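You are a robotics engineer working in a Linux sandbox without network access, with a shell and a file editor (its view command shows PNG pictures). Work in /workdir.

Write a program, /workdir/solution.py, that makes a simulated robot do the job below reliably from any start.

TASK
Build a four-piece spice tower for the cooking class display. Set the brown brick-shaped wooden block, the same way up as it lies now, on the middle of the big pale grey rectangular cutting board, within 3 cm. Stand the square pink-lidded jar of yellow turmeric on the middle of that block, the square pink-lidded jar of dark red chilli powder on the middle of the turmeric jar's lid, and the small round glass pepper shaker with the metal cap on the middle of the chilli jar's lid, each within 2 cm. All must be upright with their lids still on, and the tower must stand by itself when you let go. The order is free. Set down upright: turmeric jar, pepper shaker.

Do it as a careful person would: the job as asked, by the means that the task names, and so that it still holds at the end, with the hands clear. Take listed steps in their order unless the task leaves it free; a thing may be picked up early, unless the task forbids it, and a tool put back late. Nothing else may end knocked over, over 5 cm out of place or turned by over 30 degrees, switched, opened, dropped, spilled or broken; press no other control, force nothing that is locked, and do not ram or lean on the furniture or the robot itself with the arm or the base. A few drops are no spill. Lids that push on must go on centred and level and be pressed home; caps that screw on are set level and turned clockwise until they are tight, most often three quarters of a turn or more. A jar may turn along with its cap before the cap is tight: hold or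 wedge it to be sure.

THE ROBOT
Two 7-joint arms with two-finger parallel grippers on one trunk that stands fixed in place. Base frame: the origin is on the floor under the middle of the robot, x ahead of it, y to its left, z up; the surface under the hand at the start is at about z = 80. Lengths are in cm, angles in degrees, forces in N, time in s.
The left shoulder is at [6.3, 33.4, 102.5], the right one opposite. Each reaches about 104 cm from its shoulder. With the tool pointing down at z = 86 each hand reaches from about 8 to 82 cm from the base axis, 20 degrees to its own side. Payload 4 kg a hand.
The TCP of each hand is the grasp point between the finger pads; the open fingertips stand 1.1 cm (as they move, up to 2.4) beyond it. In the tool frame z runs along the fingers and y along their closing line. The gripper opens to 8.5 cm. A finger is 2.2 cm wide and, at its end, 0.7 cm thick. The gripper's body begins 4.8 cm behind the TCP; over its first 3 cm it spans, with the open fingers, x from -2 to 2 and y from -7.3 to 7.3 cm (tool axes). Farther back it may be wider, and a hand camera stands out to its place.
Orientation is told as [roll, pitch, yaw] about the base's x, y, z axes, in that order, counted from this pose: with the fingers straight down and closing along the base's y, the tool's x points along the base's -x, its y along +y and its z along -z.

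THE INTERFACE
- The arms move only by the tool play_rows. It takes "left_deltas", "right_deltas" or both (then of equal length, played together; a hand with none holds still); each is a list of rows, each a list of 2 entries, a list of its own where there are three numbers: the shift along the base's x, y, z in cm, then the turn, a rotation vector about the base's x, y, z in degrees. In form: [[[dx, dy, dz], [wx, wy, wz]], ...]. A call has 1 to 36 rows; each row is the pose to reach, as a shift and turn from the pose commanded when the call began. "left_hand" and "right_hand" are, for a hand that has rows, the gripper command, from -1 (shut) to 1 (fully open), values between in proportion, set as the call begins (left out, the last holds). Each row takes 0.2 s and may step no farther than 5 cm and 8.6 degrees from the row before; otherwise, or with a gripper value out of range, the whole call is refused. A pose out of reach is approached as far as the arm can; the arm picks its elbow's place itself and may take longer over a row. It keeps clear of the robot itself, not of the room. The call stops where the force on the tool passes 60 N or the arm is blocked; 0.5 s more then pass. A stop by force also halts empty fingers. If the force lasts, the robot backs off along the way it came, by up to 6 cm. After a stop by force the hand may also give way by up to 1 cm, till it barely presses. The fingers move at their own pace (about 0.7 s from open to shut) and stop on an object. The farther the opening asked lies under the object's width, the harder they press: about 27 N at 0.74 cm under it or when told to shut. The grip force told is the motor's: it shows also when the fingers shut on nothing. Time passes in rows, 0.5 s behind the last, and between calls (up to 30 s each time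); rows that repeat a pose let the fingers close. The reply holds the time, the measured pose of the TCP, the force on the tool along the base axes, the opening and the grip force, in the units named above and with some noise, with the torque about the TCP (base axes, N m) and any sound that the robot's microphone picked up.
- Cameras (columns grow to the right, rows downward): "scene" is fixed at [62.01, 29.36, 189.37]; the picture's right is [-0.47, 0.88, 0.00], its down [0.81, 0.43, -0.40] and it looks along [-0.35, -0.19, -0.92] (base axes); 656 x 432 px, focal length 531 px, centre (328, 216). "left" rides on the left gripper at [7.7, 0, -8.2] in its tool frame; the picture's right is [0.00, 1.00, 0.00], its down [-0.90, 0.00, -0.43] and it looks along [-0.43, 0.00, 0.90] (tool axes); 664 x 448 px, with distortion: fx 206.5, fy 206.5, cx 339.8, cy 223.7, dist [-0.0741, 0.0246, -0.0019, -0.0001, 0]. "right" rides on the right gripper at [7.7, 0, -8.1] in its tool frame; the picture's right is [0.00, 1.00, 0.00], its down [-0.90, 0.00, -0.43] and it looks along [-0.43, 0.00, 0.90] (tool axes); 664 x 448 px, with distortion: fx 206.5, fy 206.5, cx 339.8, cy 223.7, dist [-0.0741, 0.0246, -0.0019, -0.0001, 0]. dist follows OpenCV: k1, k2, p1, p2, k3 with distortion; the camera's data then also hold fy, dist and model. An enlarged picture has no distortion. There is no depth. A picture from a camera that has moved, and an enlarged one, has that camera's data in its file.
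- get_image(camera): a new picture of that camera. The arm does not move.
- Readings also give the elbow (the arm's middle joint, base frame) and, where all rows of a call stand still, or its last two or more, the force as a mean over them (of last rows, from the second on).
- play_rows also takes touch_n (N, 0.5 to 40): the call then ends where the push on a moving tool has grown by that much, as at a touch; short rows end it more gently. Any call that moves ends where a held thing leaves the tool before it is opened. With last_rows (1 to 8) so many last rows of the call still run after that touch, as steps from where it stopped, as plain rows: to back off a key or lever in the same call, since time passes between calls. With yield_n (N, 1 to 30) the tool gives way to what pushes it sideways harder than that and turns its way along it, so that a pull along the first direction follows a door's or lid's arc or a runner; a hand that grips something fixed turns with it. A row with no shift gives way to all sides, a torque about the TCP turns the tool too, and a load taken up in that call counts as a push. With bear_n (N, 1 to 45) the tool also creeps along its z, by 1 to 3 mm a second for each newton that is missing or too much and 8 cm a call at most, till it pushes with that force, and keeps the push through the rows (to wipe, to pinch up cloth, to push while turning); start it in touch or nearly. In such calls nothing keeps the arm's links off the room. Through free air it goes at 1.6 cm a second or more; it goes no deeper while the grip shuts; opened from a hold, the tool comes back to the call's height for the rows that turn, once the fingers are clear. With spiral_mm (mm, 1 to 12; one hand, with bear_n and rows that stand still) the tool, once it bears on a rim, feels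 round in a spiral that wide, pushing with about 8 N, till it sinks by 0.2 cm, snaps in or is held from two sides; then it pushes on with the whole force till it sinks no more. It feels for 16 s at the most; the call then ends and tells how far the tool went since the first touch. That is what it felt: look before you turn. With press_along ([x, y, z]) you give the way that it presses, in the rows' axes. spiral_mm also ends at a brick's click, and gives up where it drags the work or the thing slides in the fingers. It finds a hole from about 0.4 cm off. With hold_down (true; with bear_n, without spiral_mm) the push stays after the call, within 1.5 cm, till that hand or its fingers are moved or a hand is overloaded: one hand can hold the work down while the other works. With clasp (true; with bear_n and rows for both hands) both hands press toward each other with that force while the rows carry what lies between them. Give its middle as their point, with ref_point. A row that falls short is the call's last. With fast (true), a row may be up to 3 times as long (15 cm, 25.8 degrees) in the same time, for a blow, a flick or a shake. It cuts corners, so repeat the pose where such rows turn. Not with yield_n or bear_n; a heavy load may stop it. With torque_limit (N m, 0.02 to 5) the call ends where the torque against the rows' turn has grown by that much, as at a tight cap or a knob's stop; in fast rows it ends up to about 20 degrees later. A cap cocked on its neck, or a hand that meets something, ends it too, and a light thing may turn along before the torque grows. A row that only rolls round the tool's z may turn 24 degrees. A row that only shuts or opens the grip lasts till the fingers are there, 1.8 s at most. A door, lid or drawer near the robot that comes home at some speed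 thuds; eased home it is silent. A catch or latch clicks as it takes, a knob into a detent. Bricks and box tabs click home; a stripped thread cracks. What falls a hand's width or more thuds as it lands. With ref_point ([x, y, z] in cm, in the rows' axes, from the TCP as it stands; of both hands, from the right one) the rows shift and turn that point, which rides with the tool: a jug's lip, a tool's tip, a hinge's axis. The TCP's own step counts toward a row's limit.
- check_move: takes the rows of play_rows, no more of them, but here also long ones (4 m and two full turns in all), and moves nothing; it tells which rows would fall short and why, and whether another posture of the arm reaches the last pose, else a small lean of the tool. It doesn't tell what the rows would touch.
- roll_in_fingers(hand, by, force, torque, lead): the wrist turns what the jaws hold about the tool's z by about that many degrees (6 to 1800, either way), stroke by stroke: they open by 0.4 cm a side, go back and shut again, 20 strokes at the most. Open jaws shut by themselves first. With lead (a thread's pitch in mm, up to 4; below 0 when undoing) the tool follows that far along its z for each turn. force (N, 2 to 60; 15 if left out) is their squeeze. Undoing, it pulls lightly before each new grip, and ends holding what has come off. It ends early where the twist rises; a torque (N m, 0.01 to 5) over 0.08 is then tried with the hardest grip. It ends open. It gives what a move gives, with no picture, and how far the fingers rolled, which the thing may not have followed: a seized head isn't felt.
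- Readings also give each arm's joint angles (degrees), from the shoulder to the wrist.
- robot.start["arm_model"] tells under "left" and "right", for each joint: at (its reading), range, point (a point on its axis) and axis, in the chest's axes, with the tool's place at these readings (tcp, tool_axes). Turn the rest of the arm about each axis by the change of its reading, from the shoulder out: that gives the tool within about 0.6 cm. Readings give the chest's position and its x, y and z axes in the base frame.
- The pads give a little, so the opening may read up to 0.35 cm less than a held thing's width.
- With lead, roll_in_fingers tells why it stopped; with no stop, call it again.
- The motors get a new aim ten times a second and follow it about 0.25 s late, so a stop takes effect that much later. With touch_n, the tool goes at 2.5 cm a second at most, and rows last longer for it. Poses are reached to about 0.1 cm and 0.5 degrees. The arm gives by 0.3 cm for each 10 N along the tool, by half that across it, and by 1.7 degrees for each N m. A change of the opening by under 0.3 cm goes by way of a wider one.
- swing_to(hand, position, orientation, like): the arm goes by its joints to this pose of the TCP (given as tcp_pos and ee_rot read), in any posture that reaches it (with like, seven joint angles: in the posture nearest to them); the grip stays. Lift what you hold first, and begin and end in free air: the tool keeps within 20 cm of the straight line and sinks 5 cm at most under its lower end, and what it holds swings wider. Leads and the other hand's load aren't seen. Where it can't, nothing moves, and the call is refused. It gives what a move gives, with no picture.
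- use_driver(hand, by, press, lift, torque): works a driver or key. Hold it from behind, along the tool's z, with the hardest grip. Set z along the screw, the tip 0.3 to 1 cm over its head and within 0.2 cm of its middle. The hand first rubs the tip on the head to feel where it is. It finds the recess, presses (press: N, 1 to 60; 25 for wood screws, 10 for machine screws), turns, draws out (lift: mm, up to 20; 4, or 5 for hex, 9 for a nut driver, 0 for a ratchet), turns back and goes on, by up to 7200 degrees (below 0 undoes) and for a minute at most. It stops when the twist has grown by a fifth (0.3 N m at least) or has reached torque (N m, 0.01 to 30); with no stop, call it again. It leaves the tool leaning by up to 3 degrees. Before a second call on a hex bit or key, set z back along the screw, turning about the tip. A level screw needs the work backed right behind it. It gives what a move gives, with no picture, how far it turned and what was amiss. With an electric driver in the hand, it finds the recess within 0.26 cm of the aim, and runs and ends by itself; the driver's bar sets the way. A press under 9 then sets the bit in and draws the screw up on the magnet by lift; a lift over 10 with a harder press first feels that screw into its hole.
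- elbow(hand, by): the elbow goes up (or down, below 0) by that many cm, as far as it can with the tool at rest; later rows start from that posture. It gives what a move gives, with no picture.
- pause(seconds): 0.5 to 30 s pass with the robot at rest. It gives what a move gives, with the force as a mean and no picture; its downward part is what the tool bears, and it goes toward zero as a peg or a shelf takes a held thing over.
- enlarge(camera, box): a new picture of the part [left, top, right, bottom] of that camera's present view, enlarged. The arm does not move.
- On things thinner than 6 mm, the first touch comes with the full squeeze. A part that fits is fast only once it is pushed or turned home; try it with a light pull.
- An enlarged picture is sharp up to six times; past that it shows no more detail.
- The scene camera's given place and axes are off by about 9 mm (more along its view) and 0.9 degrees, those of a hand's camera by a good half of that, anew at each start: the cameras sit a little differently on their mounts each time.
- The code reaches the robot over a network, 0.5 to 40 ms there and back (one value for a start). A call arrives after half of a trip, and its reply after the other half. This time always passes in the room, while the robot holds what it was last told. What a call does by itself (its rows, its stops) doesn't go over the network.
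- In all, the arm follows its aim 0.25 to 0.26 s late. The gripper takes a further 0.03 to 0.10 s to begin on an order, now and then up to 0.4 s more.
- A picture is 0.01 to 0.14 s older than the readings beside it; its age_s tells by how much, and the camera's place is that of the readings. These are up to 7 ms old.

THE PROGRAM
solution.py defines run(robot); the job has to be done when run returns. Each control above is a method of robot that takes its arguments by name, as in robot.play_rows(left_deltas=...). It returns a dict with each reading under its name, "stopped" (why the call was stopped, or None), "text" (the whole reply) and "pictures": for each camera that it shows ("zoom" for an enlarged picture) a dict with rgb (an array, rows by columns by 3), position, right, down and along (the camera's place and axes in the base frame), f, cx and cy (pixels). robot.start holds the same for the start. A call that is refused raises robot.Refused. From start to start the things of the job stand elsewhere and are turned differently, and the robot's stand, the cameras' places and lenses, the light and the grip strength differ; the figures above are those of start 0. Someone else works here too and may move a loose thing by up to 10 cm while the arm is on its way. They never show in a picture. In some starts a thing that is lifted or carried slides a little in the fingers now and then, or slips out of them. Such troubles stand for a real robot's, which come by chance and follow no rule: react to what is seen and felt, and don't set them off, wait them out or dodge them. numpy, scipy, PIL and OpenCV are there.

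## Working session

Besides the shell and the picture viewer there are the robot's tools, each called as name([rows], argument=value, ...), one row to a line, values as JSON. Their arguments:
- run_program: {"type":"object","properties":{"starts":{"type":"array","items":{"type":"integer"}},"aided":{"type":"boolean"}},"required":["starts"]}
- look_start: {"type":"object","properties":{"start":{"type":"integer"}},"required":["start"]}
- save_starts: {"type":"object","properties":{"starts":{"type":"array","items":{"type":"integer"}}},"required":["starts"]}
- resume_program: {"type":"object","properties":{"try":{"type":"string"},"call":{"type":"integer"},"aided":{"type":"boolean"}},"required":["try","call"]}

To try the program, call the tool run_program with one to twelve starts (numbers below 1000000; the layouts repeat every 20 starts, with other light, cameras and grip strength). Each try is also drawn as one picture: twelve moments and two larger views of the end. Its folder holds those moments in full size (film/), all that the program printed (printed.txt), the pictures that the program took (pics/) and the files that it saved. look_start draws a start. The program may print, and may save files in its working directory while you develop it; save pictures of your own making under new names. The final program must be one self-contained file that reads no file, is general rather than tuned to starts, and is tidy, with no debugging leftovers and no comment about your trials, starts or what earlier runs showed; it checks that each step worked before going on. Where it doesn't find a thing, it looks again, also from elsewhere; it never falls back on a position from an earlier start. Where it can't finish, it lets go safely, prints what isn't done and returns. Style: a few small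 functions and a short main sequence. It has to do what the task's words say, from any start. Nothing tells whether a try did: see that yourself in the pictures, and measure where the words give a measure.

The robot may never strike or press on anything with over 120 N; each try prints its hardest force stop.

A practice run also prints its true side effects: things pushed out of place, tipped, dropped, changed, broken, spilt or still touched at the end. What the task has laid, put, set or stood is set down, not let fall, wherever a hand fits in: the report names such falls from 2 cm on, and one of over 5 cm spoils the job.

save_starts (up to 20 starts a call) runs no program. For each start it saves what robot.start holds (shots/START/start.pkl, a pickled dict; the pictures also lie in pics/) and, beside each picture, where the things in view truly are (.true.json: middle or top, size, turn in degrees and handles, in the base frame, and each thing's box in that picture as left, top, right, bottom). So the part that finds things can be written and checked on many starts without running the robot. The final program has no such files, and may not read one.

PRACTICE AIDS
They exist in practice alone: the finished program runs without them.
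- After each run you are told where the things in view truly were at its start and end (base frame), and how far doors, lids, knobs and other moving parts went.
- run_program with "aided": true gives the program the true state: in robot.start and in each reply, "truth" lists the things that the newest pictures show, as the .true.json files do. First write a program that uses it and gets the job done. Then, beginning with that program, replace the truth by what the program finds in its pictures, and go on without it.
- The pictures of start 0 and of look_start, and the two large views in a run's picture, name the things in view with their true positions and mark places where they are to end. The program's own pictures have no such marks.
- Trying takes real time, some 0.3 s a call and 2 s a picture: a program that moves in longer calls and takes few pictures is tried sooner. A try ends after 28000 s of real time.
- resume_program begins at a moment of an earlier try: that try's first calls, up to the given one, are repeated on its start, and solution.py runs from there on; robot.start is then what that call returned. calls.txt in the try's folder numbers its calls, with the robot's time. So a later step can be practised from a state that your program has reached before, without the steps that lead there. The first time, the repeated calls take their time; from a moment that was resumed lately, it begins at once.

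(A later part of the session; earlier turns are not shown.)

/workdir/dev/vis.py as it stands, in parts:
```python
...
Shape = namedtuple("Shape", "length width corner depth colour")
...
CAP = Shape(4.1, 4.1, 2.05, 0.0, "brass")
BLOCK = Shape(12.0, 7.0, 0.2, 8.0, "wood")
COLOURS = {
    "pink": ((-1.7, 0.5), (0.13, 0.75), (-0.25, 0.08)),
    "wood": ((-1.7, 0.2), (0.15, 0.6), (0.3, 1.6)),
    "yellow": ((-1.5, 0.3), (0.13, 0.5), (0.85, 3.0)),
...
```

```bash
cd /workdir && cat dev/arm.py && cat dev/ev1.py && cat solution.py && cat dev/showdata.py dev/mont.py
```

```text
import numpy as np, pickle
from scipy.spatial.transform import Rotation as Rot
np.set_printoptions(suppress=True,precision=2,linewidth=200)
class Arm:
    def __init__(s, robot, side):
        s.robot, s.side, s.last = robot, side, robot.start
        s.yaw=0.
    def get(s,k): return np.array(s.last[f"{s.side}_{k}"])
    @property
    def pos(s): return s.get('tcp_pos')
    def go(s, pos=None, yaw=None, grip=None, step=3.5, still=0, quiet=False, **kw):
        p0=s.pos; y0=s.yaw
        e=s.get('ee_rot'); y0=y0+(e[2]-y0+180)%360-180
        d=np.zeros(3) if pos is None else np.array(pos,float)-p0
        dy=0 if yaw is None else yaw-y0
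        n=int(max(np.linalg.norm(d)*1.3/step, abs(dy)*1.3/8.3, 2))+1
        u=np.interp(np.arange(1,n+1)/n,np.linspace(0,1,101),np.cumsum(np.clip(np.minimum(np.linspace(0,1,101),1-np.linspace(0,1,101))/.2,0,1))); u/=u[-1]
        u=list(u)+[1]*still
        rows=[[list(d*t),[0,0,dy*t]] for t in u]
        a={f"{s.side}_deltas":rows}
        if grip is not None: a[f"{s.side}_hand"]=grip
        s.last=s.robot.play_rows(**a,**kw); s.yaw=y0+dy
        r=s.last
        if not quiet: print(s.side[0],'t',r['clock'],s.pos,'F',s.get('wrist_force'),'M',s.get('moment'),'w',s.get('width'),s.get('grasp_force'),(r['stopped'] or '')[:60],r.get('sound',''))
        return r
import sys,pickle,glob,time; sys.path.insert(0,'dev')
from vis import *
np.set_printoptions(suppress=True,precision=2,linewidth=200)
R={}
for f in sorted(glob.glob('runs/006_*/data.pkl')):
    D=pickle.load(open(f,'rb')); T={}
    for _,_,t in D: T.update({x['name']:x for x in t})
    def tp(n):
        t=T[n]; c=list(t.get('centre',t.get('top')))
        if 'foot_top_z' in t: c[2]=t['foot_top_z'][1]
        return np.array(c+[t['yaw']])
    for k in range(5):
        p=D[k][1]; V=View(p,counter_colour(p['rgb'])); t0=time.time()
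        for nm,sh,zs,step,names in (('board',BOARD,[81.1],2,['board']),('block',BLOCK,[88.3],1,['wooden display block']),('lid',LID,[88,97.7,105.1],1,['turmeric jar lid','chilli powder jar lid']),('cap',CAP,[85.8,95,103,110.6],.7,['shaker lid'])):
            F=V.search(sh,grid(np.arange(18,82,step),np.arange(-50,70,step),zs),step)
            for pose,s in F:
                n=min(names,key=lambda n:np.hypot(*(tp(n)-pose)[:2])); e=pose-tp(n); e[3]=(e[3]+90)%180-90 if nm in('board','block') else 0
                ok=np.hypot(*e[:2])<(3 if k<4 else 5) and abs(e[2])<2
                R.setdefault((nm,['L','R','L','R','S'][k],ok),[]).append((s,np.hypot(*e[:2]),abs(e[3])))
                if not ok and s>.55: print(f[9:17],k,nm,pose,round(s,2),e)
    print(time.time()-t0,end=' ')
print()
for k,v in sorted(R.items()): print(k,len(v),*np.percentile(v,[0,20,50,100],axis=0).T[:3 if k[2] else 1])
import numpy as np, pickle
from scipy.spatial.transform import Rotation as Rot
np.set_printoptions(suppress=True,precision=2,linewidth=200)
class Arm:
    def __init__(s, robot, side):
        s.robot, s.side, s.last = robot, side, robot.start
        s.yaw=0.
    def get(s,k): return np.array(s.last[f"{s.side}_{k}"])
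    @property
    def pos(s): return s.get('tcp_pos')
    def go(s, pos=None, yaw=None, grip=None, step=3.5, still=0, quiet=False, **kw):
        p0=s.pos; y0=s.yaw
        e=s.get('ee_rot'); y0=y0+(e[2]-y0+180)%360-180
        d=np.zeros(3) if pos is None else np.array(pos,float)-p0
        dy=0 if yaw is None else yaw-y0
        n=int(max(np.linalg.norm(d)*1.3/step, abs(dy)*1.3/8.3, 2))+1
        u=np.interp(np.arange(1,n+1)/n,np.linspace(0,1,101),np.cumsum(np.clip(np.minimum(np.linspace(0,1,101),1-np.linspace(0,1,101))/.2,0,1))); u/=u[-1]
        u=list(u)+[1]*still
        rows=[[list(d*t),[0,0,dy*t]] for t in u]
        a={f"{s.side}_deltas":rows}
        if grip is not None: a[f"{s.side}_hand"]=grip
        s.last=s.robot.play_rows(**a,**kw); s.yaw=y0+dy
        r=s.last
        if not quiet: print(s.side[0],'t',r['clock'],s.pos,'F',s.get('wrist_force'),'M',s.get('moment'),'w',s.get('width'),s.get('grasp_force'),(r['stopped'] or '')[:60],r.get('sound',''))
        return r
import cv2
def project(p,X):
    d=np.atleast_2d(X)-p['position']; c=np.c_[d@p['right'],d@p['down'],d@p['along']]
    K=np.array([[p['f'],0,p['cx']],[0,p.get('fy',p['f']),p['cy']],[0,0,1]])
    return cv2.projectPoints(c,np.zeros(3),np.zeros(3),K,np.array(p.get('dist',np.zeros(5)),float))[0][:,0]
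def run(robot):
    L,R=Arm(robot,'left'),Arm(robot,'right')
    log=open('log.txt','w')
    def P(*a): print(*a,file=log,flush=True)
    data=[]
    def snap(cam,tag,c=None,half=7):
        r=robot.get_image(camera=cam); p=r['pictures'][cam]
        data.append((tag,p,r['truth']))
        if c is not None:
            uv=project(p,np.array(c)+np.array([[1,1,0],[1,-1,0],[-1,1,0],[-1,-1,0]])*half)
            lo=np.maximum(uv.min(0),0); hi=np.minimum(uv.max(0),[663,447])
            z=robot.enlarge(camera=cam,box=[int(v) for v in (*lo,*hi)])
            data.append((tag+' zoom',z['pictures']['zoom'],r['truth']))
        return {t['name']:t for t in r['truth']}
    def st(A,tag): P(tag,A.side,A.last['clock'],A.pos,A.get('ee_rot'),A.get('joint angles'),A.get('elbow'),A.last['stopped'])
    for A,s in ((L,1),(R,-1)):
        A.go(A.pos*[1,1,0]+[0,0,116],quiet=True)
        try:
            A.last=robot.swing_to(hand=A.side,position=[48,33*s,117],orientation=[0,0,90*s],like=[0,15,0,67,0,98,90]); A.yaw=90*s
        except robot.Refused as e: P('REFUSED',e)
        st(A,'swing')
    T={}
    for x in (52,42):
        L.go([x,35,117],180,quiet=True); st(L,'b')
        R.go([x,-15,117],-180,quiet=True); st(R,'b')
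        for cam in ('left','right'): T.update(snap(cam,'survey '+cam))
    T.update(snap('scene','survey scene'))
    def look(A,n,top,yaw,half):
        c=np.array(T[n]['centre'])+np.r_[np.random.uniform(-1,1,2),0]; a=np.radians(yaw)
        A.go([c[0]+7.7*np.cos(a),c[1]+7.7*np.sin(a),top+13],yaw,quiet=True); st(A,n[:6])
        T.update(snap(A.side,n,[c[0],c[1],top],half))
    look(R,'pepper shaker',85.5,-180,6)
    look(R,'chilli powder jar',87.4,-160,7)
    look(R,'turmeric jar',88.6,-180,7)
    look(R,'turmeric jar',88.6,-90,7)
    R.go([45,-40,110],quiet=True); st(R,'park')
    L.go([45,10,112],90,quiet=True)
    look(L,'wooden display block',88,90,8.5)
    pickle.dump(data,open('data.pkl','wb'))
import sys,pickle,cv2,numpy as np
out,cols,w=sys.argv[1],int(sys.argv[2]),int(sys.argv[3]); idx=[int(i) for i in sys.argv[4].split(',')]
h=w*448//664; ims=[]
for f in sys.argv[5:]:
    D=pickle.load(open(f+'/data.pkl','rb'))
    for k in idx:
        tag,p,_=D[k]; i=p['rgb'][...,::-1]; sh=i.shape
        s=min(w/i.shape[1],h/i.shape[0]); i=cv2.resize(i,None,fx=s,fy=s,interpolation=cv2.INTER_AREA if s<1 else cv2.INTER_CUBIC)
        c=np.zeros((h,w,3),np.uint8); c[:i.shape[0],:i.shape[1]]=i[:h,:w]
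        ims.append(cv2.putText(c,f"{f.split('_')[-1]} {k} {sh[1]}x{sh[0]} f{p['f']:.0f}",(5,18),0,.5,(0,0,255),1))
while len(ims)%cols: ims.append(ims[0]*0)
cv2.imwrite(out,np.vstack([np.hstack(ims[i:i+cols]) for i in range(0,len(ims),cols)]))
import sys,cv2,numpy as np
out,cols,w=sys.argv[1],int(sys.argv[2]),int(sys.argv[3])
h=w*448//664
ims=[]
for f in sys.argv[4:]:
    i=cv2.imread(f); s=min(w/i.shape[1],h/i.shape[0]); i=cv2.resize(i,None,fx=s,fy=s,interpolation=cv2.INTER_AREA if s<1 else cv2.INTER_CUBIC)
    c=np.zeros((h,w,3),np.uint8); c[:i.shape[0],:i.shape[1]]=i[:h,:w]
    ims.append(cv2.putText(c,f.split('/')[-1][:-4],(5,18),0,.6,(0,0,255),2))
while len(ims)%cols: ims.append(ims[0]*0)
cv2.imwrite(out,np.vstack([np.hstack(ims[i:i+cols]) for i in range(0,len(ims),cols)]))
```

```bash
cd /workdir && python dev/showdata.py dev/a.png 4 480 0,1,2,3,5,6,8,10,12,13,14,4 runs/006_start101 runs/006_start115 && python -c "
import pickle
D=pickle.load(open('runs/006_start101/data.pkl','rb'))
for t in D[4][2]: print(t)
"; cat dev/tab.py; python dev/tab.py
```

```text
{'name': 'wooden display block', 'centre': [24.8, -21.2, 84.0], 'size': [12.0, 7.0, 8.0], 'yaw': 90.0, 'tilt': 0, 'foot_top_z': [80.0, 88.0]}
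{'name': 'board', 'top': [38.5, 28.2, 81.1], 'size': [35.0, 23.4], 'yaw': -115.0}
{'name': 'turmeric jar', 'centre': [35.0, -22.0, 84.1], 'size': [7.3, 7.3, 8.3], 'yaw': 90.0, 'tilt': 0, 'foot_top_z': [80.0, 88.3]}
{'name': 'chilli powder jar', 'centre': [60.0, -6.5, 83.5], 'size': [7.3, 7.3, 7.1], 'yaw': 110.0, 'tilt': 0, 'foot_top_z': [80.0, 87.1]}
{'name': 'turmeric jar lid', 'centre': [35.0, -22.0, 87.6], 'size': [6.8, 6.8, 2.0], 'yaw': 90.0, 'tilt': 0, 'foot_top_z': [86.6, 88.6]}
{'name': 'pepper shaker', 'centre': [50.0, -26.0, 82.6], 'size': [4.8, 4.8, 5.2], 'yaw': 90.0, 'tilt': 0, 'foot_top_z': [80.0, 85.2]}
{'name': 'chilli powder jar lid', 'centre': [60.0, -6.5, 86.4], 'size': [6.8, 6.8, 2.0], 'yaw': 110.0, 'tilt': 0, 'foot_top_z': [85.4, 87.4]}
{'name': 'shaker lid', 'centre': [50.0, -26.0, 84.9], 'size': [4.5, 4.5, 1.2], 'yaw': 90.0, 'tilt': 0, 'foot_top_z': [84.3, 85.5]}
{'name': 'plastic board', 'centre': [38.5, 28.2, 80.5], 'size': [38.0, 26.0, 1.1], 'yaw': -115.0, 'tilt': 0, 'foot_top_z': [80.0, 81.1]}
import json,pickle,sys,numpy as np,cv2
for s in range(20):
    T={}
    for c in ['scene','left','right']:
        for t in json.load(open(f'shots/{s}/pics/000_{c}.true.json'))['things']:
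            T.setdefault(t['name'],t)
    d=pickle.load(open(f'shots/{s}/start.pkl','rb'))
    print('---',s,d['left_tcp_pos'],d['left_ee_rot'],d['right_tcp_pos'],d['right_ee_rot'],d['chest position'],d['pictures']['scene']['position'],d['pictures']['scene']['f'],d['pictures']['scene']['rgb'].shape,d['pictures']['left']['f'],d['pictures']['left']['rgb'].shape)
    for n,t in sorted(T.items()):
        if 'lid' in n: continue
        print('   ',n,t.get('centre',t.get('top')),t['size'],t['yaw'],t.get('tilt'),t.get('foot_top_z'))
for c in ['scene','left','right']:
  for h in range(4):
    ims=[pickle.load(open(f'shots/{s}/start.pkl','rb'))['pictures'][c]['rgb'] for s in range(h*6,min(20,h*6+6))]
    ims=[cv2.resize(i,(656,432)) for i in ims]
    ims=[cv2.putText(i.copy(),str(h*6+k),(5,25),0,1,(255,0,0),2) for k,i in enumerate(ims)]
    while len(ims)<6: ims.append(ims[0]*0)
    cv2.imwrite(f'dev/m_{c}{h}.png',np.vstack([np.hstack(ims[:3]),np.hstack(ims[3:])])[...,::-1])
--- 0 [36.74, 8.09, 114.73] [0.0, 0.0, 0.0] [40.98, -20.86, 108.97] [0.0, 0.0, 0.0] [0.01, -0.0, 102.49] [ 62.01  29.36 189.37] 531.0 (432, 656, 3) 206.5 (448, 664, 3)
    board [39.9, 41.9, 81.1] [35.0, 23.4] 98.0 None None
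    chilli powder jar [60.0, -6.5, 83.5] [7.3, 7.3, 7.1] 110.0 0 [80.0, 87.1]
    pepper shaker [50.0, -26.0, 82.6] [4.8, 4.8, 5.2] 90.0 0 [80.0, 85.2]
    turmeric jar [35.0, -22.0, 84.1] [7.3, 7.3, 8.3] 90.0 0 [80.0, 88.3]
    wooden display block [35.4, -6.8, 84.0] [12.0, 7.0, 8.0] 90.0 0 [80.0, 88.0]
--- 1 [36.84, 7.65, 113.45] [0.0, 0.0, 0.0] [41.37, -35.32, 114.05] [0.0, -0.1, 0.0] [0.0, -0.0, 102.46] [ 60.2   11.38 223.35] 593.5 (432, 656, 3) 206.5 (448, 664, 3)
    board [38.5, 28.2, 81.1] [35.0, 23.4] -115.0 None None
    chilli powder jar [60.0, -6.5, 83.5] [7.3, 7.3, 7.1] 110.0 0 [80.0, 87.1]
    pepper shaker [50.0, -26.0, 82.6] [4.8, 4.8, 5.2] 90.0 0 [80.0, 85.2]
    plastic board [38.5, 28.2, 80.5] [38.0, 26.0, 1.1] -115.0 0 [80.0, 81.1]
    turmeric jar [35.0, -22.0, 84.1] [7.3, 7.3, 8.3] 90.0 0 [80.0, 88.3]
    wooden display block [24.8, -21.2, 84.0] [12.0, 7.0, 8.0] 90.0 0 [80.0, 88.0]
--- 2 [37.13, 6.07, 113.43] [0.0, 0.0, 0.1] [38.08, -25.76, 113.04] [0.0, 0.0, 0.0] [-0.02, -0.0, 102.47] [ 62.39 -10.72 190.26] 402.4 (432, 656, 3) 206.5 (448, 664, 3)
    board [37.7, 40.8, 81.1] [35.0, 23.4] 98.0 None None
    chilli powder jar [65.0, -11.5, 83.5] [7.3, 7.3, 7.1] 110.0 0 [80.0, 87.1]
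    pepper shaker [55.0, -31.0, 82.6] [4.8, 4.8, 5.2] 90.0 0 [80.0, 85.2]
    turmeric jar [40.0, -27.0, 84.1] [7.3, 7.3, 8.3] 90.0 0 [80.0, 88.3]
    wooden display block [27.1, -6.7, 84.0] [12.0, 7.0, 8.0] 90.0 0 [80.0, 88.0]
--- 3 [54.16, 4.57, 109.22] [0.0, 0.0, 0.0] [40.74, -35.97, 113.42] [0.0, -0.1, 0.1] [0.0, -0.03, 102.47] [ 51.52 -29.35 180.93] 404.6 (432, 656, 3) 206.5 (448, 664, 3)
    bamboo tray stand [84.8, -4.4, 92.3] [22.6, 22.6, 24.6] 130.0 0 [80.0, 104.5]
    board [38.9, 21.8, 81.1] [35.0, 23.4] -175.0 None None
    chilli powder jar [65.0, -11.5, 83.5] [7.3, 7.3, 7.1] 110.0 0 [80.0, 87.1]
    pepper shaker [55.0, -31.0, 82.6] [4.8, 4.8, 5.2] 90.0 0 [80.0, 85.2]
    plastic board [38.9, 21.8, 80.5] [38.0, 26.0, 1.1] -175.0 0 [80.0, 81.1]
    turmeric jar [40.0, -27.0, 84.1] [7.3, 7.3, 8.3] 90.0 0 [80.0, 88.3]
    wooden display block [28.2, -13.1, 84.0] [12.0, 7.0, 8.0] 90.0 0 [80.0, 88.0]
--- 4 [45.11, 8.86, 111.35] [0.0, 0.0, 0.0] [39.96, -22.78, 116.05] [0.0, 0.0, 0.0] [-0.02, -0.01, 102.48] [ 37.57  10.76 201.1 ] 349.6 (432, 656, 3) 206.5 (448, 664, 3)
    bamboo tray stand [79.8, 0.6, 92.3] [22.6, 22.6, 24.6] 130.0 0 [80.0, 104.5]
    board [33.4, 52.8, 81.1] [35.0, 23.4] 112.0 None None
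    chilli powder jar [60.0, -6.5, 83.5] [7.3, 7.3, 7.1] 110.0 0 [80.0, 87.1]
    pepper shaker [50.0, -26.0, 82.6] [4.8, 4.8, 5.2] 90.0 0 [80.0, 85.2]
    turmeric jar [35.0, -22.0, 84.1] [7.3, 7.3, 8.3] 90.0 0 [80.0, 88.3]
    wooden display block [49.2, -15.2, 84.0] [12.0, 7.0, 8.0] 90.0 0 [80.0, 88.0]
--- 5 [42.85, 16.65, 110.95] [0.0, 0.0, 0.0] [40.3, -22.16, 113.2] [0.0, 0.0, 0.0] [0.02, 0.0, 102.48] [ 37.78  24.11 190.89] 404.7 (432, 656, 3) 206.5 (448, 664, 3)
    board [49.6, 33.7, 81.1] [35.0, 23.4] 150.0 None None
    chilli powder jar [70.0, -6.5, 83.5] [7.3, 7.3, 7.1] 110.0 0 [80.0, 87.1]
    pepper shaker [60.0, -26.0, 82.6] [4.8, 4.8, 5.2] 90.0 0 [80.0, 85.2]
    plastic board [49.6, 33.7, 80.5] [38.0, 26.0, 1.1] 150.0 0 [80.0, 81.1]
    turmeric jar [45.0, -22.0, 84.1] [7.3, 7.3, 8.3] 90.0 0 [80.0, 88.3]
    wooden display block [58.0, -3.0, 84.0] [12.0, 7.0, 8.0] 90.0 0 [80.0, 88.0]
--- 6 [44.14, 12.9, 110.98] [0.0, 0.0, 0.0] [44.76, -30.87, 110.67] [0.0, -0.1, 0.0] [-0.02, 0.0, 102.48] [ 63.59  22.47 189.78] 490.3 (432, 656, 3) 206.5 (448, 664, 3)
    board [36.0, 37.1, 81.1] [35.0, 23.4] -82.0 None None
    chilli powder jar [65.0, -1.5, 83.5] [7.3, 7.3, 7.1] 110.0 0 [80.0, 87.1]
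    pepper shaker [55.0, -21.0, 82.6] [4.8, 4.8, 5.2] 90.0 0 [80.0, 85.2]
    plastic board [36.0, 37.1, 80.5] [38.0, 26.0, 1.1] -82.0 0 [80.0, 81.1]
    turmeric jar [40.0, -17.0, 84.1] [7.3, 7.3, 8.3] 90.0 0 [80.0, 88.3]
    wooden display block [31.6, -19.2, 84.0] [12.0, 7.0, 8.0] 90.0 0 [80.0, 88.0]
--- 7 [43.35, 15.34, 110.38] [0.0, 0.0, 0.0] [46.01, -28.93, 108.36] [0.0, 0.0, 0.0] [-0.01, 0.01, 102.48] [ 46.7   29.89 194.8 ] 469.8 (432, 656, 3) 206.5 (448, 664, 3)
    bamboo tray stand [79.8, 0.6, 92.3] [22.6, 22.6, 24.6] 130.0 0 [80.0, 104.5]
    board [38.2, 46.1, 81.1] [35.0, 23.4] -81.0 None None
    chilli powder jar [60.0, -6.5, 83.5] [7.3, 7.3, 7.1] 110.0 0 [80.0, 87.1]
    pepper shaker [50.0, -26.0, 82.6] [4.8, 4.8, 5.2] 90.0 0 [80.0, 85.2]
    plastic board [38.2, 46.1, 80.5] [38.0, 26.0, 1.1] -81.0 0 [80.0, 81.1]
    turmeric jar [35.0, -22.0, 84.1] [7.3, 7.3, 8.3] 90.0 0 [80.0, 88.3]
    wooden display block [24.1, -7.0, 84.0] [12.0, 7.0, 8.0] 90.0 0 [80.0, 88.0]
--- 8 [44.94, 9.71, 110.07] [0.0, 0.0, 0.0] [38.15, -25.75, 116.16] [0.0, -0.1, 0.0] [-0.01, 0.01, 102.49] [ 49.34  14.12 187.72] 455.2 (432, 656, 3) 206.5 (448, 664, 3)
    board [49.7, 22.8, 81.1] [35.0, 23.4] 153.0 None None
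    chilli powder jar [70.0, -11.5, 83.5] [7.3, 7.3, 7.1] 110.0 0 [80.0, 87.1]
    pepper shaker [60.0, -31.0, 82.6] [4.8, 4.8, 5.2] 90.0 0 [80.0, 85.2]
    plastic board [49.7, 22.8, 80.5] [38.0, 26.0, 1.1] 153.0 0 [80.0, 81.1]
    turmeric jar [45.0, -27.0, 84.1] [7.3, 7.3, 8.3] 90.0 0 [80.0, 88.3]
    wooden display block [50.2, -6.8, 84.0] [12.0, 7.0, 8.0] 90.0 0 [80.0, 88.0]
--- 9 [37.14, 6.17, 113.81] [0.0, 0.0, 0.0] [41.93, -34.6, 111.38] [0.0, -0.1, 0.0] [-0.01, 0.01, 102.5] [ 50.57   8.18 194.48] 475.3 (432, 656, 3) 206.5 (448, 664, 3)
    board [34.2, 37.4, 81.1] [35.0, 23.4] 93.0 None None
    chilli powder jar [65.0, -6.5, 83.5] [7.3, 7.3, 7.1] 110.0 0 [80.0, 87.1]
    pepper shaker [55.0, -26.0, 82.6] [4.8, 4.8, 5.2] 90.0 0 [80.0, 85.2]
    turmeric jar [40.0, -22.0, 84.1] [7.3, 7.3, 8.3] 90.0 0 [80.0, 88.3]
    wooden display block [31.1, -21.2, 84.0] [12.0, 7.0, 8.0] 90.0 0 [80.0, 88.0]
--- 10 [43.09, 16.05, 111.78] [-0.1, -0.1, 0.1] [34.26, -15.56, 116.53] [0.0, 0.0, 0.0] [-0.01, -0.01, 102.49] [ 65.73  38.07 181.03] 497.5 (432, 656, 3) 206.5 (448, 664, 3)
    board [44.2, 33.5, 81.1] [35.0, 23.4] 12.0 None None
    chilli powder jar [65.0, -1.5, 83.5] [7.3, 7.3, 7.1] 110.0 0 [80.0, 87.1]
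    pepper shaker [55.0, -21.0, 82.6] [4.8, 4.8, 5.2] 90.0 0 [80.0, 85.2]
    plastic board [44.2, 33.5, 80.5] [38.0, 26.0, 1.1] 12.0 0 [80.0, 81.1]
    turmeric jar [40.0, -17.0, 84.1] [7.3, 7.3, 8.3] 90.0 0 [80.0, 88.3]
    wooden display block [51.3, 5.9, 84.0] [12.0, 7.0, 8.0] 90.0 0 [80.0, 88.0]
--- 11 [45.76, 4.6, 115.98] [0.0, 0.0, 0.0] [38.94, -24.49, 114.56] [0.0, 0.0, 0.0] [0.01, -0.01, 102.46] [ 51.05  -0.96 222.38] 593.5 (432, 656, 3) 206.5 (448, 664, 3)
    board [43.2, 27.4, 81.1] [35.0, 23.4] -28.0 None None
    chilli powder jar [65.0, -6.5, 83.5] [7.3, 7.3, 7.1] 110.0 0 [80.0, 87.1]
    pepper shaker [55.0, -26.0, 82.6] [4.8, 4.8, 5.2] 90.0 0 [80.0, 85.2]
    plastic board [43.2, 27.4, 80.5] [38.0, 26.0, 1.1] -28.0 0 [80.0, 81.1]
    turmeric jar [40.0, -22.0, 84.1] [7.3, 7.3, 8.3] 90.0 0 [80.0, 88.3]
    wooden display block [29.1, -16.5, 84.0] [12.0, 7.0, 8.0] 90.0 0 [80.0, 88.0]
--- 12 [42.14, 18.4, 113.76] [0.0, 0.0, 0.1] [41.36, -20.11, 114.79] [0.1, -0.1, 0.0] [-0.0, -0.02, 102.48] [ 41.06  18.64 190.03] 527.6 (432, 656, 3) 206.5 (448, 664, 3)
    board [39.7, 35.4, 81.1] [35.0, 23.4] -118.0 None None
    chilli powder jar [60.0, -1.5, 83.5] [7.3, 7.3, 7.1] 110.0 0 [80.0, 87.1]
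    pepper shaker [50.0, -21.0, 82.6] [4.8, 4.8, 5.2] 90.0 0 [80.0, 85.2]
    plastic board [39.7, 35.4, 80.5] [38.0, 26.0, 1.1] -118.0 0 [80.0, 81.1]
    turmeric jar [35.0, -17.0, 84.1] [7.3, 7.3, 8.3] 90.0 0 [80.0, 88.3]
    wooden display block [26.6, 4.6, 84.0] [12.0, 7.0, 8.0] 90.0 0 [80.0, 88.0]
--- 13 [42.71, 17.03, 108.97] [0.1, -0.1, 0.0] [41.05, -20.73, 116.34] [0.1, -0.1, 0.0] [-0.02, 0.01, 102.49] [ 30.32  17.39 192.26] 392.9 (432, 656, 3) 206.5 (448, 664, 3)
    board [44.7, 39.9, 81.1] [35.0, 23.4] 88.0 None None
    chilli powder jar [65.0, -6.5, 83.5] [7.3, 7.3, 7.1] 110.0 0 [80.0, 87.1]
    pepper shaker [55.0, -26.0, 82.6] [4.8, 4.8, 5.2] 90.0 0 [80.0, 85.2]
    plastic board [44.7, 39.9, 80.5] [38.0, 26.0, 1.1] 88.0 0 [80.0, 81.1]
    turmeric jar [40.0, -22.0, 84.1] [7.3, 7.3, 8.3] 90.0 0 [80.0, 88.3]
    wooden display block [34.0, 6.4, 84.0] [12.0, 7.0, 8.0] 90.0 0 [80.0, 88.0]
--- 14 [45.28, 7.97, 108.5] [0.0, 0.0, 0.0] [39.8, -23.06, 117.85] [0.1, -0.1, 0.0] [0.02, 0.01, 102.48] [ 67.91  16.89 185.49] 531.2 (432, 656, 3) 206.5 (448, 664, 3)
    bamboo tray stand [84.8, 0.6, 92.3] [22.6, 22.6, 24.6] 130.0 0 [80.0, 104.5]
    board [47.7, 34.1, 81.1] [35.0, 23.4] 95.0 None None
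    chilli powder jar [65.0, -6.5, 83.5] [7.3, 7.3, 7.1] 110.0 0 [80.0, 87.1]
    pepper shaker [55.0, -26.0, 82.6] [4.8, 4.8, 5.2] 90.0 0 [80.0, 85.2]
    plastic board [47.7, 34.1, 80.5] [38.0, 26.0, 1.1] 95.0 0 [80.0, 81.1]
    turmeric jar [40.0, -22.0, 84.1] [7.3, 7.3, 8.3] 90.0 0 [80.0, 88.3]
    wooden display block [48.3, -6.6, 84.0] [12.0, 7.0, 8.0] 90.0 0 [80.0, 88.0]
--- 15 [45.5, 6.66, 114.02] [0.0, 0.0, 0.0] [42.73, -33.59, 112.4] [0.0, -0.1, 0.0] [-0.0, 0.0, 102.47] [ 52.22 -12.03 187.  ] 450.6 (432, 656, 3) 206.5 (448, 664, 3)
    board [55.8, 35.4, 81.1] [35.0, 23.4] 15.0 None None
    chilli powder jar [65.0, -6.5, 83.5] [7.3, 7.3, 7.1] 110.0 0 [80.0, 87.1]
    pepper shaker [55.0, -26.0, 82.6] [4.8, 4.8, 5.2] 90.0 0 [80.0, 85.2]
    turmeric jar [40.0, -22.0, 84.1] [7.3, 7.3, 8.3] 90.0 0 [80.0, 88.3]
    wooden display block [28.8, -9.3, 84.0] [12.0, 7.0, 8.0] 90.0 0 [80.0, 88.0]
--- 16 [44.98, 9.48, 108.37] [0.0, 0.0, 0.1] [44.69, -36.86, 107.44] [0.0, -0.1, 0.1] [-0.01, -0.0, 102.48] [ 39.42  18.75 189.35] 382.2 (432, 656, 3) 206.5 (448, 664, 3)
    bamboo tray stand [84.8, 0.6, 92.3] [22.6, 22.6, 24.6] 130.0 0 [80.0, 104.5]
    board [47.9, 29.7, 81.1] [35.0, 23.4] 84.0 None None
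    chilli powder jar [65.0, -6.5, 83.5] [7.3, 7.3, 7.1] 110.0 0 [80.0, 87.1]
    pepper shaker [55.0, -26.0, 82.6] [4.8, 4.8, 5.2] 90.0 0 [80.0, 85.2]
    plastic board [47.9, 29.7, 80.5] [38.0, 26.0, 1.1] 84.0 0 [80.0, 81.1]
    turmeric jar [40.0, -22.0, 84.1] [7.3, 7.3, 8.3] 90.0 0 [80.0, 88.3]
    wooden display block [26.6, -13.8, 84.0] [12.0, 7.0, 8.0] 90.0 0 [80.0, 88.0]
--- 17 [54.03, 5.71, 107.7] [0.0, 0.0, 0.0] [39.9, -36.91, 113.66] [0.0, -0.1, 0.0] [0.01, -0.02, 102.48] [ 51.92  14.41 190.91] 564.7 (432, 656, 3) 206.5 (448, 664, 3)
    bamboo tray stand [84.8, -4.4, 92.3] [22.6, 22.6, 24.6] 130.0 0 [80.0, 104.5]
    board [45.4, 24.7, 81.1] [35.0, 23.4] 61.0 None None
    chilli powder jar [65.0, -11.5, 83.5] [7.3, 7.3, 7.1] 110.0 0 [80.0, 87.1]
    pepper shaker [55.0, -31.0, 82.6] [4.8, 4.8, 5.2] 90.0 0 [80.0, 85.2]
    plastic board [45.4, 24.7, 80.5] [38.0, 26.0, 1.1] 61.0 0 [80.0, 81.1]
    turmeric jar [40.0, -27.0, 84.1] [7.3, 7.3, 8.3] 90.0 0 [80.0, 88.3]
    wooden display block [41.5, -9.1, 84.0] [12.0, 7.0, 8.0] 90.0 0 [80.0, 88.0]
--- 18 [44.8, 10.36, 111.07] [0.0, 0.0, 0.0] [43.42, -32.7, 110.14] [0.0, 0.0, 0.0] [-0.0, 0.01, 102.46] [ 59.51   5.96 189.05] 527.3 (432, 656, 3) 206.5 (448, 664, 3)
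    board [49.9, 31.9, 81.1] [35.0, 23.4] 75.0 None None
    chilli powder jar [65.0, -6.5, 83.5] [7.3, 7.3, 7.1] 110.0 0 [80.0, 87.1]
    pepper shaker [55.0, -26.0, 82.6] [4.8, 4.8, 5.2] 90.0 0 [80.0, 85.2]
    plastic board [49.9, 31.9, 80.5] [38.0, 26.0, 1.1] 75.0 0 [80.0, 81.1]
    turmeric jar [40.0, -22.0, 84.1] [7.3, 7.3, 8.3] 90.0 0 [80.0, 88.3]
    wooden display block [47.8, -6.0, 84.0] [12.0, 7.0, 8.0] 90.0 0 [80.0, 88.0]
--- 19 [43.84, 13.86, 113.56] [0.0, 0.0, 0.0] [41.48, -19.85, 110.22] [0.0, 0.0, 0.0] [-0.0, 0.02, 102.49] [ 56.74  17.73 196.25] 571.4 (432, 656, 3) 206.5 (448, 664, 3)
    board [41.7, 46.1, 81.1] [35.0, 23.4] -106.0 None None
    chilli powder jar [65.0, -6.5, 83.5] [7.3, 7.3, 7.1] 110.0 0 [80.0, 87.1]
    pepper shaker [55.0, -26.0, 82.6] [4.8, 4.8, 5.2] 90.0 0 [80.0, 85.2]
    turmeric jar [40.0, -22.0, 84.1] [7.3, 7.3, 8.3] 90.0 0 [80.0, 88.3]
    wooden display block [47.8, 5.9, 84.0] [12.0, 7.0, 8.0] 90.0 0 [80.0, 88.0]
```

View /workdir/dev/a.png

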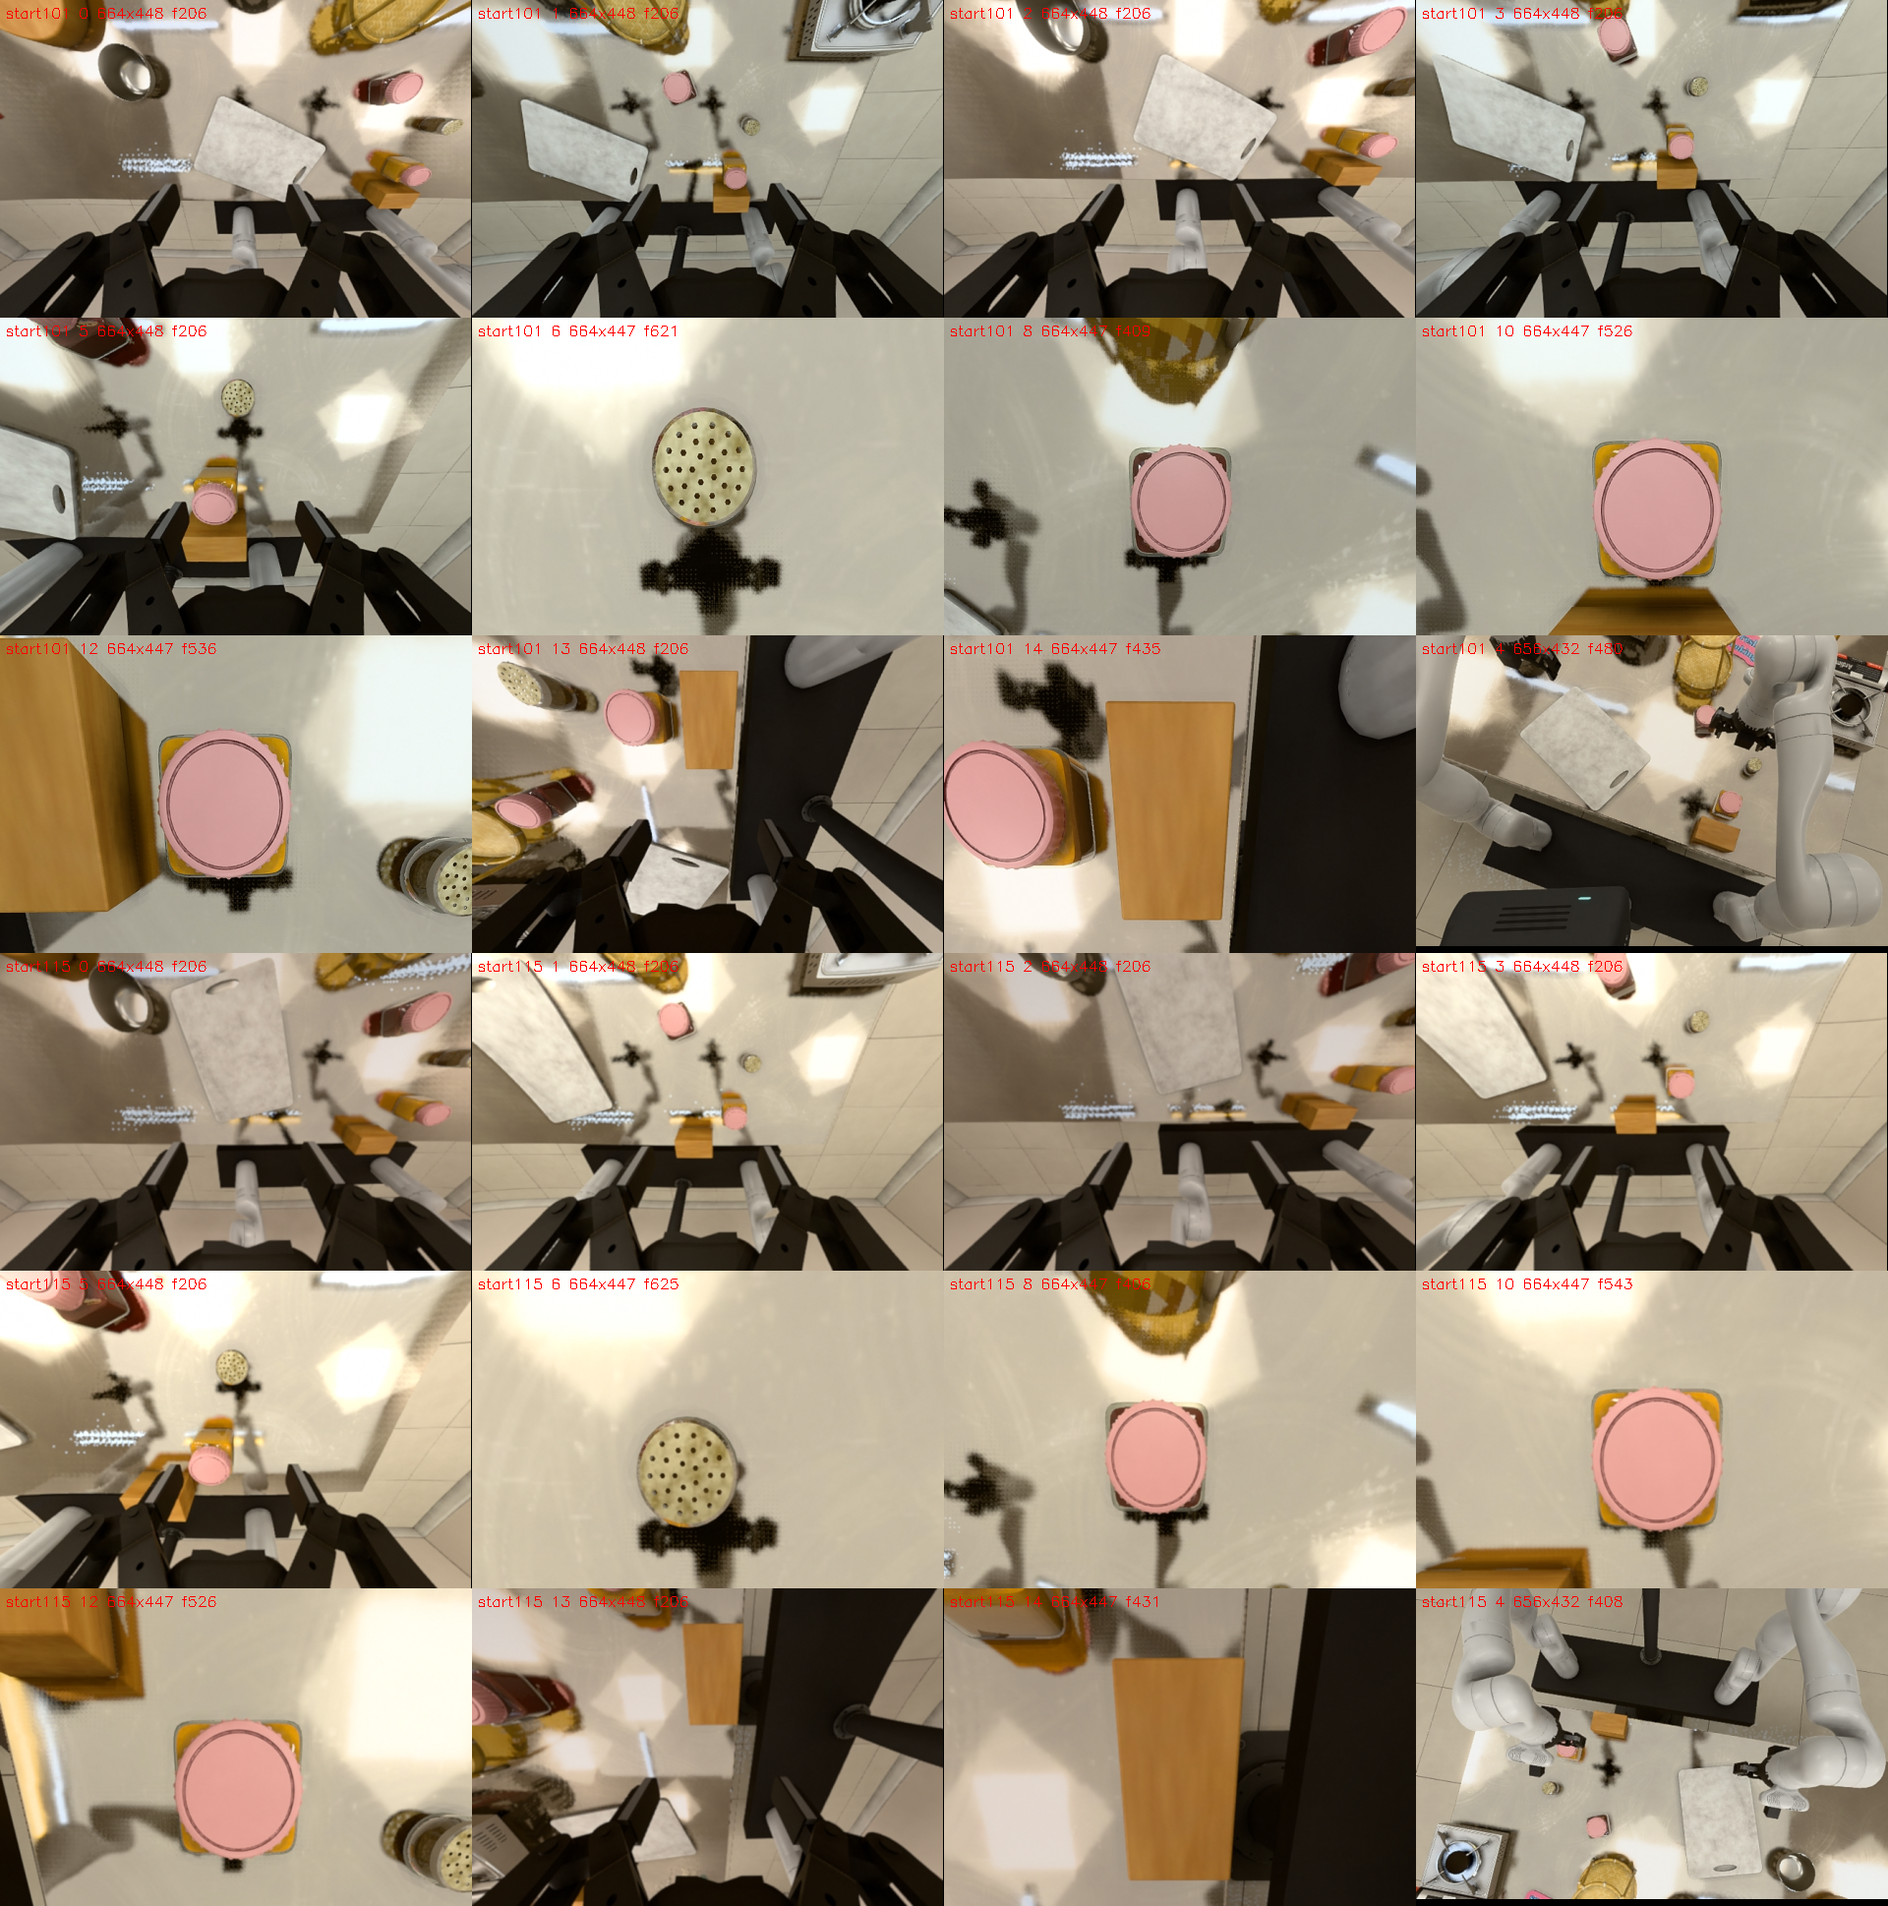

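```bash
cd /workdir && python - <<'E'
import re
s=open('dev/vis.py').read()
s=s.replace('BLOCK = Shape(12.0, 7.0, 0.2, 8.0, "wood")','BLOCK = Shape(12.0, 7.0, 0.2, 0.0, "wood")')
s=s.replace('"wood": ((-1.7, 0.2), (0.15, 0.6), (0.3, 1.6))','"wood": ((-0.55, 0.2), (0.15, 0.36), (0.28, 0.95))')
open('dev/vis.py','w').write(s)
E
python dev/ev1.py
```

```text
0.6665551662445068 start103 4 cap [ 53.83 -29.96  95.     0.  ] 0.76 [-1.17  1.04  9.5   0.  ]
0.49454641342163086 start105 4 lid [69.53 -2.66 97.7   0.  ] 0.6 [-0.47  3.84 10.3   0.  ]
start105 4 cap [ 60.96 -20.86  95.     0.  ] 0.65 [0.96 5.14 9.5  0.  ]
0.46087074279785156 start108 4 cap [ 60.02 -27.93  95.     0.  ] 0.66 [0.02 3.07 9.5  0.  ]
0.5301566123962402 start111 4 lid [58.81 -9.   97.7   0.  ] 0.59 [-6.19 -2.5  10.3   0.  ]
0.9084873199462891 0.5768742561340332 start116 4 lid [62.53 -3.   97.7   0.  ] 0.68 [-2.47  3.5  10.3   0.  ]
start116 4 cap [ 53.81 -21.04  95.     0.  ] 0.6 [-1.19  4.96  9.5   0.  ]
0.5601179599761963 start117 4 lid [ 68.12  -9.41 105.1    0.  ] 0.8 [ 3.12  2.09 17.7   0.  ]
start117 4 cap [ 58.25 -27.62  95.     0.  ] 0.67 [3.25 3.38 9.5  0.  ]
0.5144312381744385 
('block', 'L', np.False_) 17 [0.19 0.27 0.36 0.52]
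('block', 'L', np.True_) 31 [0.21 0.46 0.56 0.94] [0.57 0.94 1.36 2.94] [ 0.04  0.34  0.64 22.9 ]
('block', 'R', np.False_) 5 [0.27 0.36 0.44 0.46]
('block', 'R', np.True_) 42 [0.35 0.43 0.55 0.96] [0.42 0.66 1.22 2.75] [0.01 0.26 0.34 2.19]
('block', 'S', np.False_) 2 [0.17 0.2  0.24 0.31]
('block', 'S', np.True_) 21 [0.32 0.38 0.54 0.99] [0.33 0.63 1.87 3.9 ] [0.04 0.26 0.34 2.49]
('board', 'L', np.False_) 7 [0.2  0.21 0.26 0.39]
('board', 'L', np.True_) 16 [0.27 0.37 0.6  0.9 ] [0.28 0.36 0.56 1.06] [0.04 0.09 0.32 0.96]
('board', 'R', np.False_) 4 [0.33 0.34 0.34 0.5 ]
('board', 'R', np.True_) 15 [0.41 0.46 0.59 0.86] [0.27 0.38 0.88 1.53] [0.01 0.31 0.46 0.72]
('board', 'S', np.False_) 14 [0.21 0.25 0.27 0.35]
('board', 'S', np.True_) 7 [0.33 0.39 0.46 0.78] [0.33 0.57 0.76 3.03] [0.05 0.11 0.27 0.65]
('cap', 'L', np.False_) 47 [0.18 0.23 0.27 0.38]
('cap', 'L', np.True_) 1 [0.58 0.58 0.58 0.58] [1.48 1.48 1.48 1.48] [0. 0. 0. 0.]
('cap', 'R', np.False_) 32 [0.16 0.2  0.24 0.39]
('cap', 'R', np.True_) 16 [0.59 0.65 0.7  0.76] [0.25 0.59 0.72 1.15] [0. 0. 0. 0.]
('cap', 'S', np.False_) 23 [0.16 0.2  0.29 0.76]
('cap', 'S', np.True_) 1 [0.54 0.54 0.54 0.54] [0.37 0.37 0.37 0.37] [0. 0. 0. 0.]
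('lid', 'L', np.False_) 5 [0.15 0.18 0.19 0.37]
('lid', 'L', np.True_) 23 [0.39 0.53 0.76 0.95] [0.23 0.6  0.86 2.3 ] [0. 0. 0. 0.]
('lid', 'R', np.True_) 30 [0.36 0.88 0.97 0.99] [0.11 0.31 0.45 1.08] [0. 0. 0. 0.]
('lid', 'S', np.False_) 6 [0.44 0.5  0.6  0.8 ]
('lid', 'S', np.True_) 9 [0.57 0.71 0.85 0.98] [0.26 0.38 0.66 2.56] [0. 0. 0. 0.]
```

```bash
cd /workdir && python - <<'E'
import pickle
D=pickle.load(open('runs/002_start0/data.pkl','rb'))
for i,(tag,P,t) in enumerate(D): print(i,tag,list(P.keys()),[ (k,p['position'].round(1)) for k,p in P.items()])
E
python dev/mont.py dev/b.png 3 640 runs/002_start0/pics/02[5-9]*.png runs/002_start0/pics/043*.png runs/002_start0/pics/06[15]*.png runs/002_start0/pics/079*.png; ls runs/002_start0/pics
```

```text
0 pepper shaker ['right'] [('right', array([ 50.2, -25.9, 109.8]))]
1 pepper shaker zoom ['zoom'] [('zoom', array([ 50.2, -25.8, 109.8]))]
2 turmeric jar ['right'] [('right', array([ 35. , -21.9, 110. ]))]
3 turmeric jar zoom ['zoom'] [('zoom', array([ 35. , -21.9, 110. ]))]
4 chilli powder jar ['right'] [('right', array([ 60.3,  -6.7, 110. ]))]
5 chilli powder jar zoom ['zoom'] [('zoom', array([ 60.3,  -6.7, 110. ]))]
6 scene ['scene'] [('scene', array([ 62. ,  29.4, 189.4]))]
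7 board ['left'] [('left', array([ 39.8,  42.1, 126. ]))]
8 hover ['left'] [('left', array([ 35.2, -14.3, 100.7]))]
9 held ['left'] [('left', array([ 35.7, -14.4, 106.2]))]
10 over ['left'] [('left', array([39.8, 34.5, 96.7]))]
11 hover ['left'] [('left', array([ 34.8, -29.7, 100.2]))]
12 held ['left'] [('left', array([ 34.8, -29.6, 105.9]))]
13 over ['left'] [('left', array([ 39.9,  34.2, 104.2]))]
14 hover ['left'] [('left', array([ 62.5, -13.6,  99.2]))]
15 held ['left'] [('left', array([ 62.4, -13.6, 111.1]))]
16 over ['left'] [('left', array([ 39.8,  34.4, 111.9]))]
17 hover ['right'] [('right', array([ 50.2, -18.4,  98.1]))]
18 held ['right'] [('right', array([ 50.2, -18.3,  95. ]))]
19 over ['right'] [('right', array([45.1,  2.6, 93. ]))]
20 hover ['left'] [('left', array([ 44.7, -12.4,  98.4]))]
21 held ['left'] [('left', array([ 44.8, -12.4, 107.3]))]
22 over ['left'] [('left', array([ 39.5,  34.5, 118.6]))]
23 end ['left'] [('left', array([ 39.6,  34.5, 128.4]))]
24 end ['scene'] [('scene', array([ 62. ,  29.4, 189.4]))]
000_left.json
000_left.png
000_right.json
000_right.png
000_scene.json
000_scene.png
005_right.json
005_right.png
006_zoom.json
006_zoom.png
008_right.json
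008_right.png
009_zoom.json
009_zoom.png
012_right.json
012_right.png
013_zoom.json
013_zoom.png
015_scene.json
015_scene.png
017_left.json
017_left.png
021_left.json
021_left.png
026_left.json
026_left.png
030_left.json
030_left.png
038_left.json
038_left.png
043_left.json
043_left.png
047_left.json
047_left.png
056_left.json
056_left.png
061_left.json
061_left.png
065_left.json
065_left.png
074_right.json
074_right.png
079_right.json
079_right.png
083_right.json
083_right.png
093_left.json
093_left.png
097_left.json
097_left.png
101_left.json
101_left.png
106_left.json
106_left.png
107_scene.json
107_scene.png
```

```bash
cd /workdir && python dev/showdata.py dev/b.png 3 640 0 runs/006_start101 >/dev/null; python - <<'E'
import pickle,cv2,numpy as np
D=pickle.load(open('runs/002_start0/data.pkl','rb'))
ims=[]
for i in (8,9,10,11,12,13,14,15,16,20,21,22):
    p=list(D[i][1].values())[0]
    ims.append(cv2.putText(np.ascontiguousarray(p['rgb'][...,::-1]),str(i)+D[i][0],(5,18),0,.6,(0,0,255),2))
cv2.imwrite('dev/b.png',np.vstack([np.hstack(ims[i:i+3]) for i in range(0,12,3)]))
E
```

```text
(no output)
```

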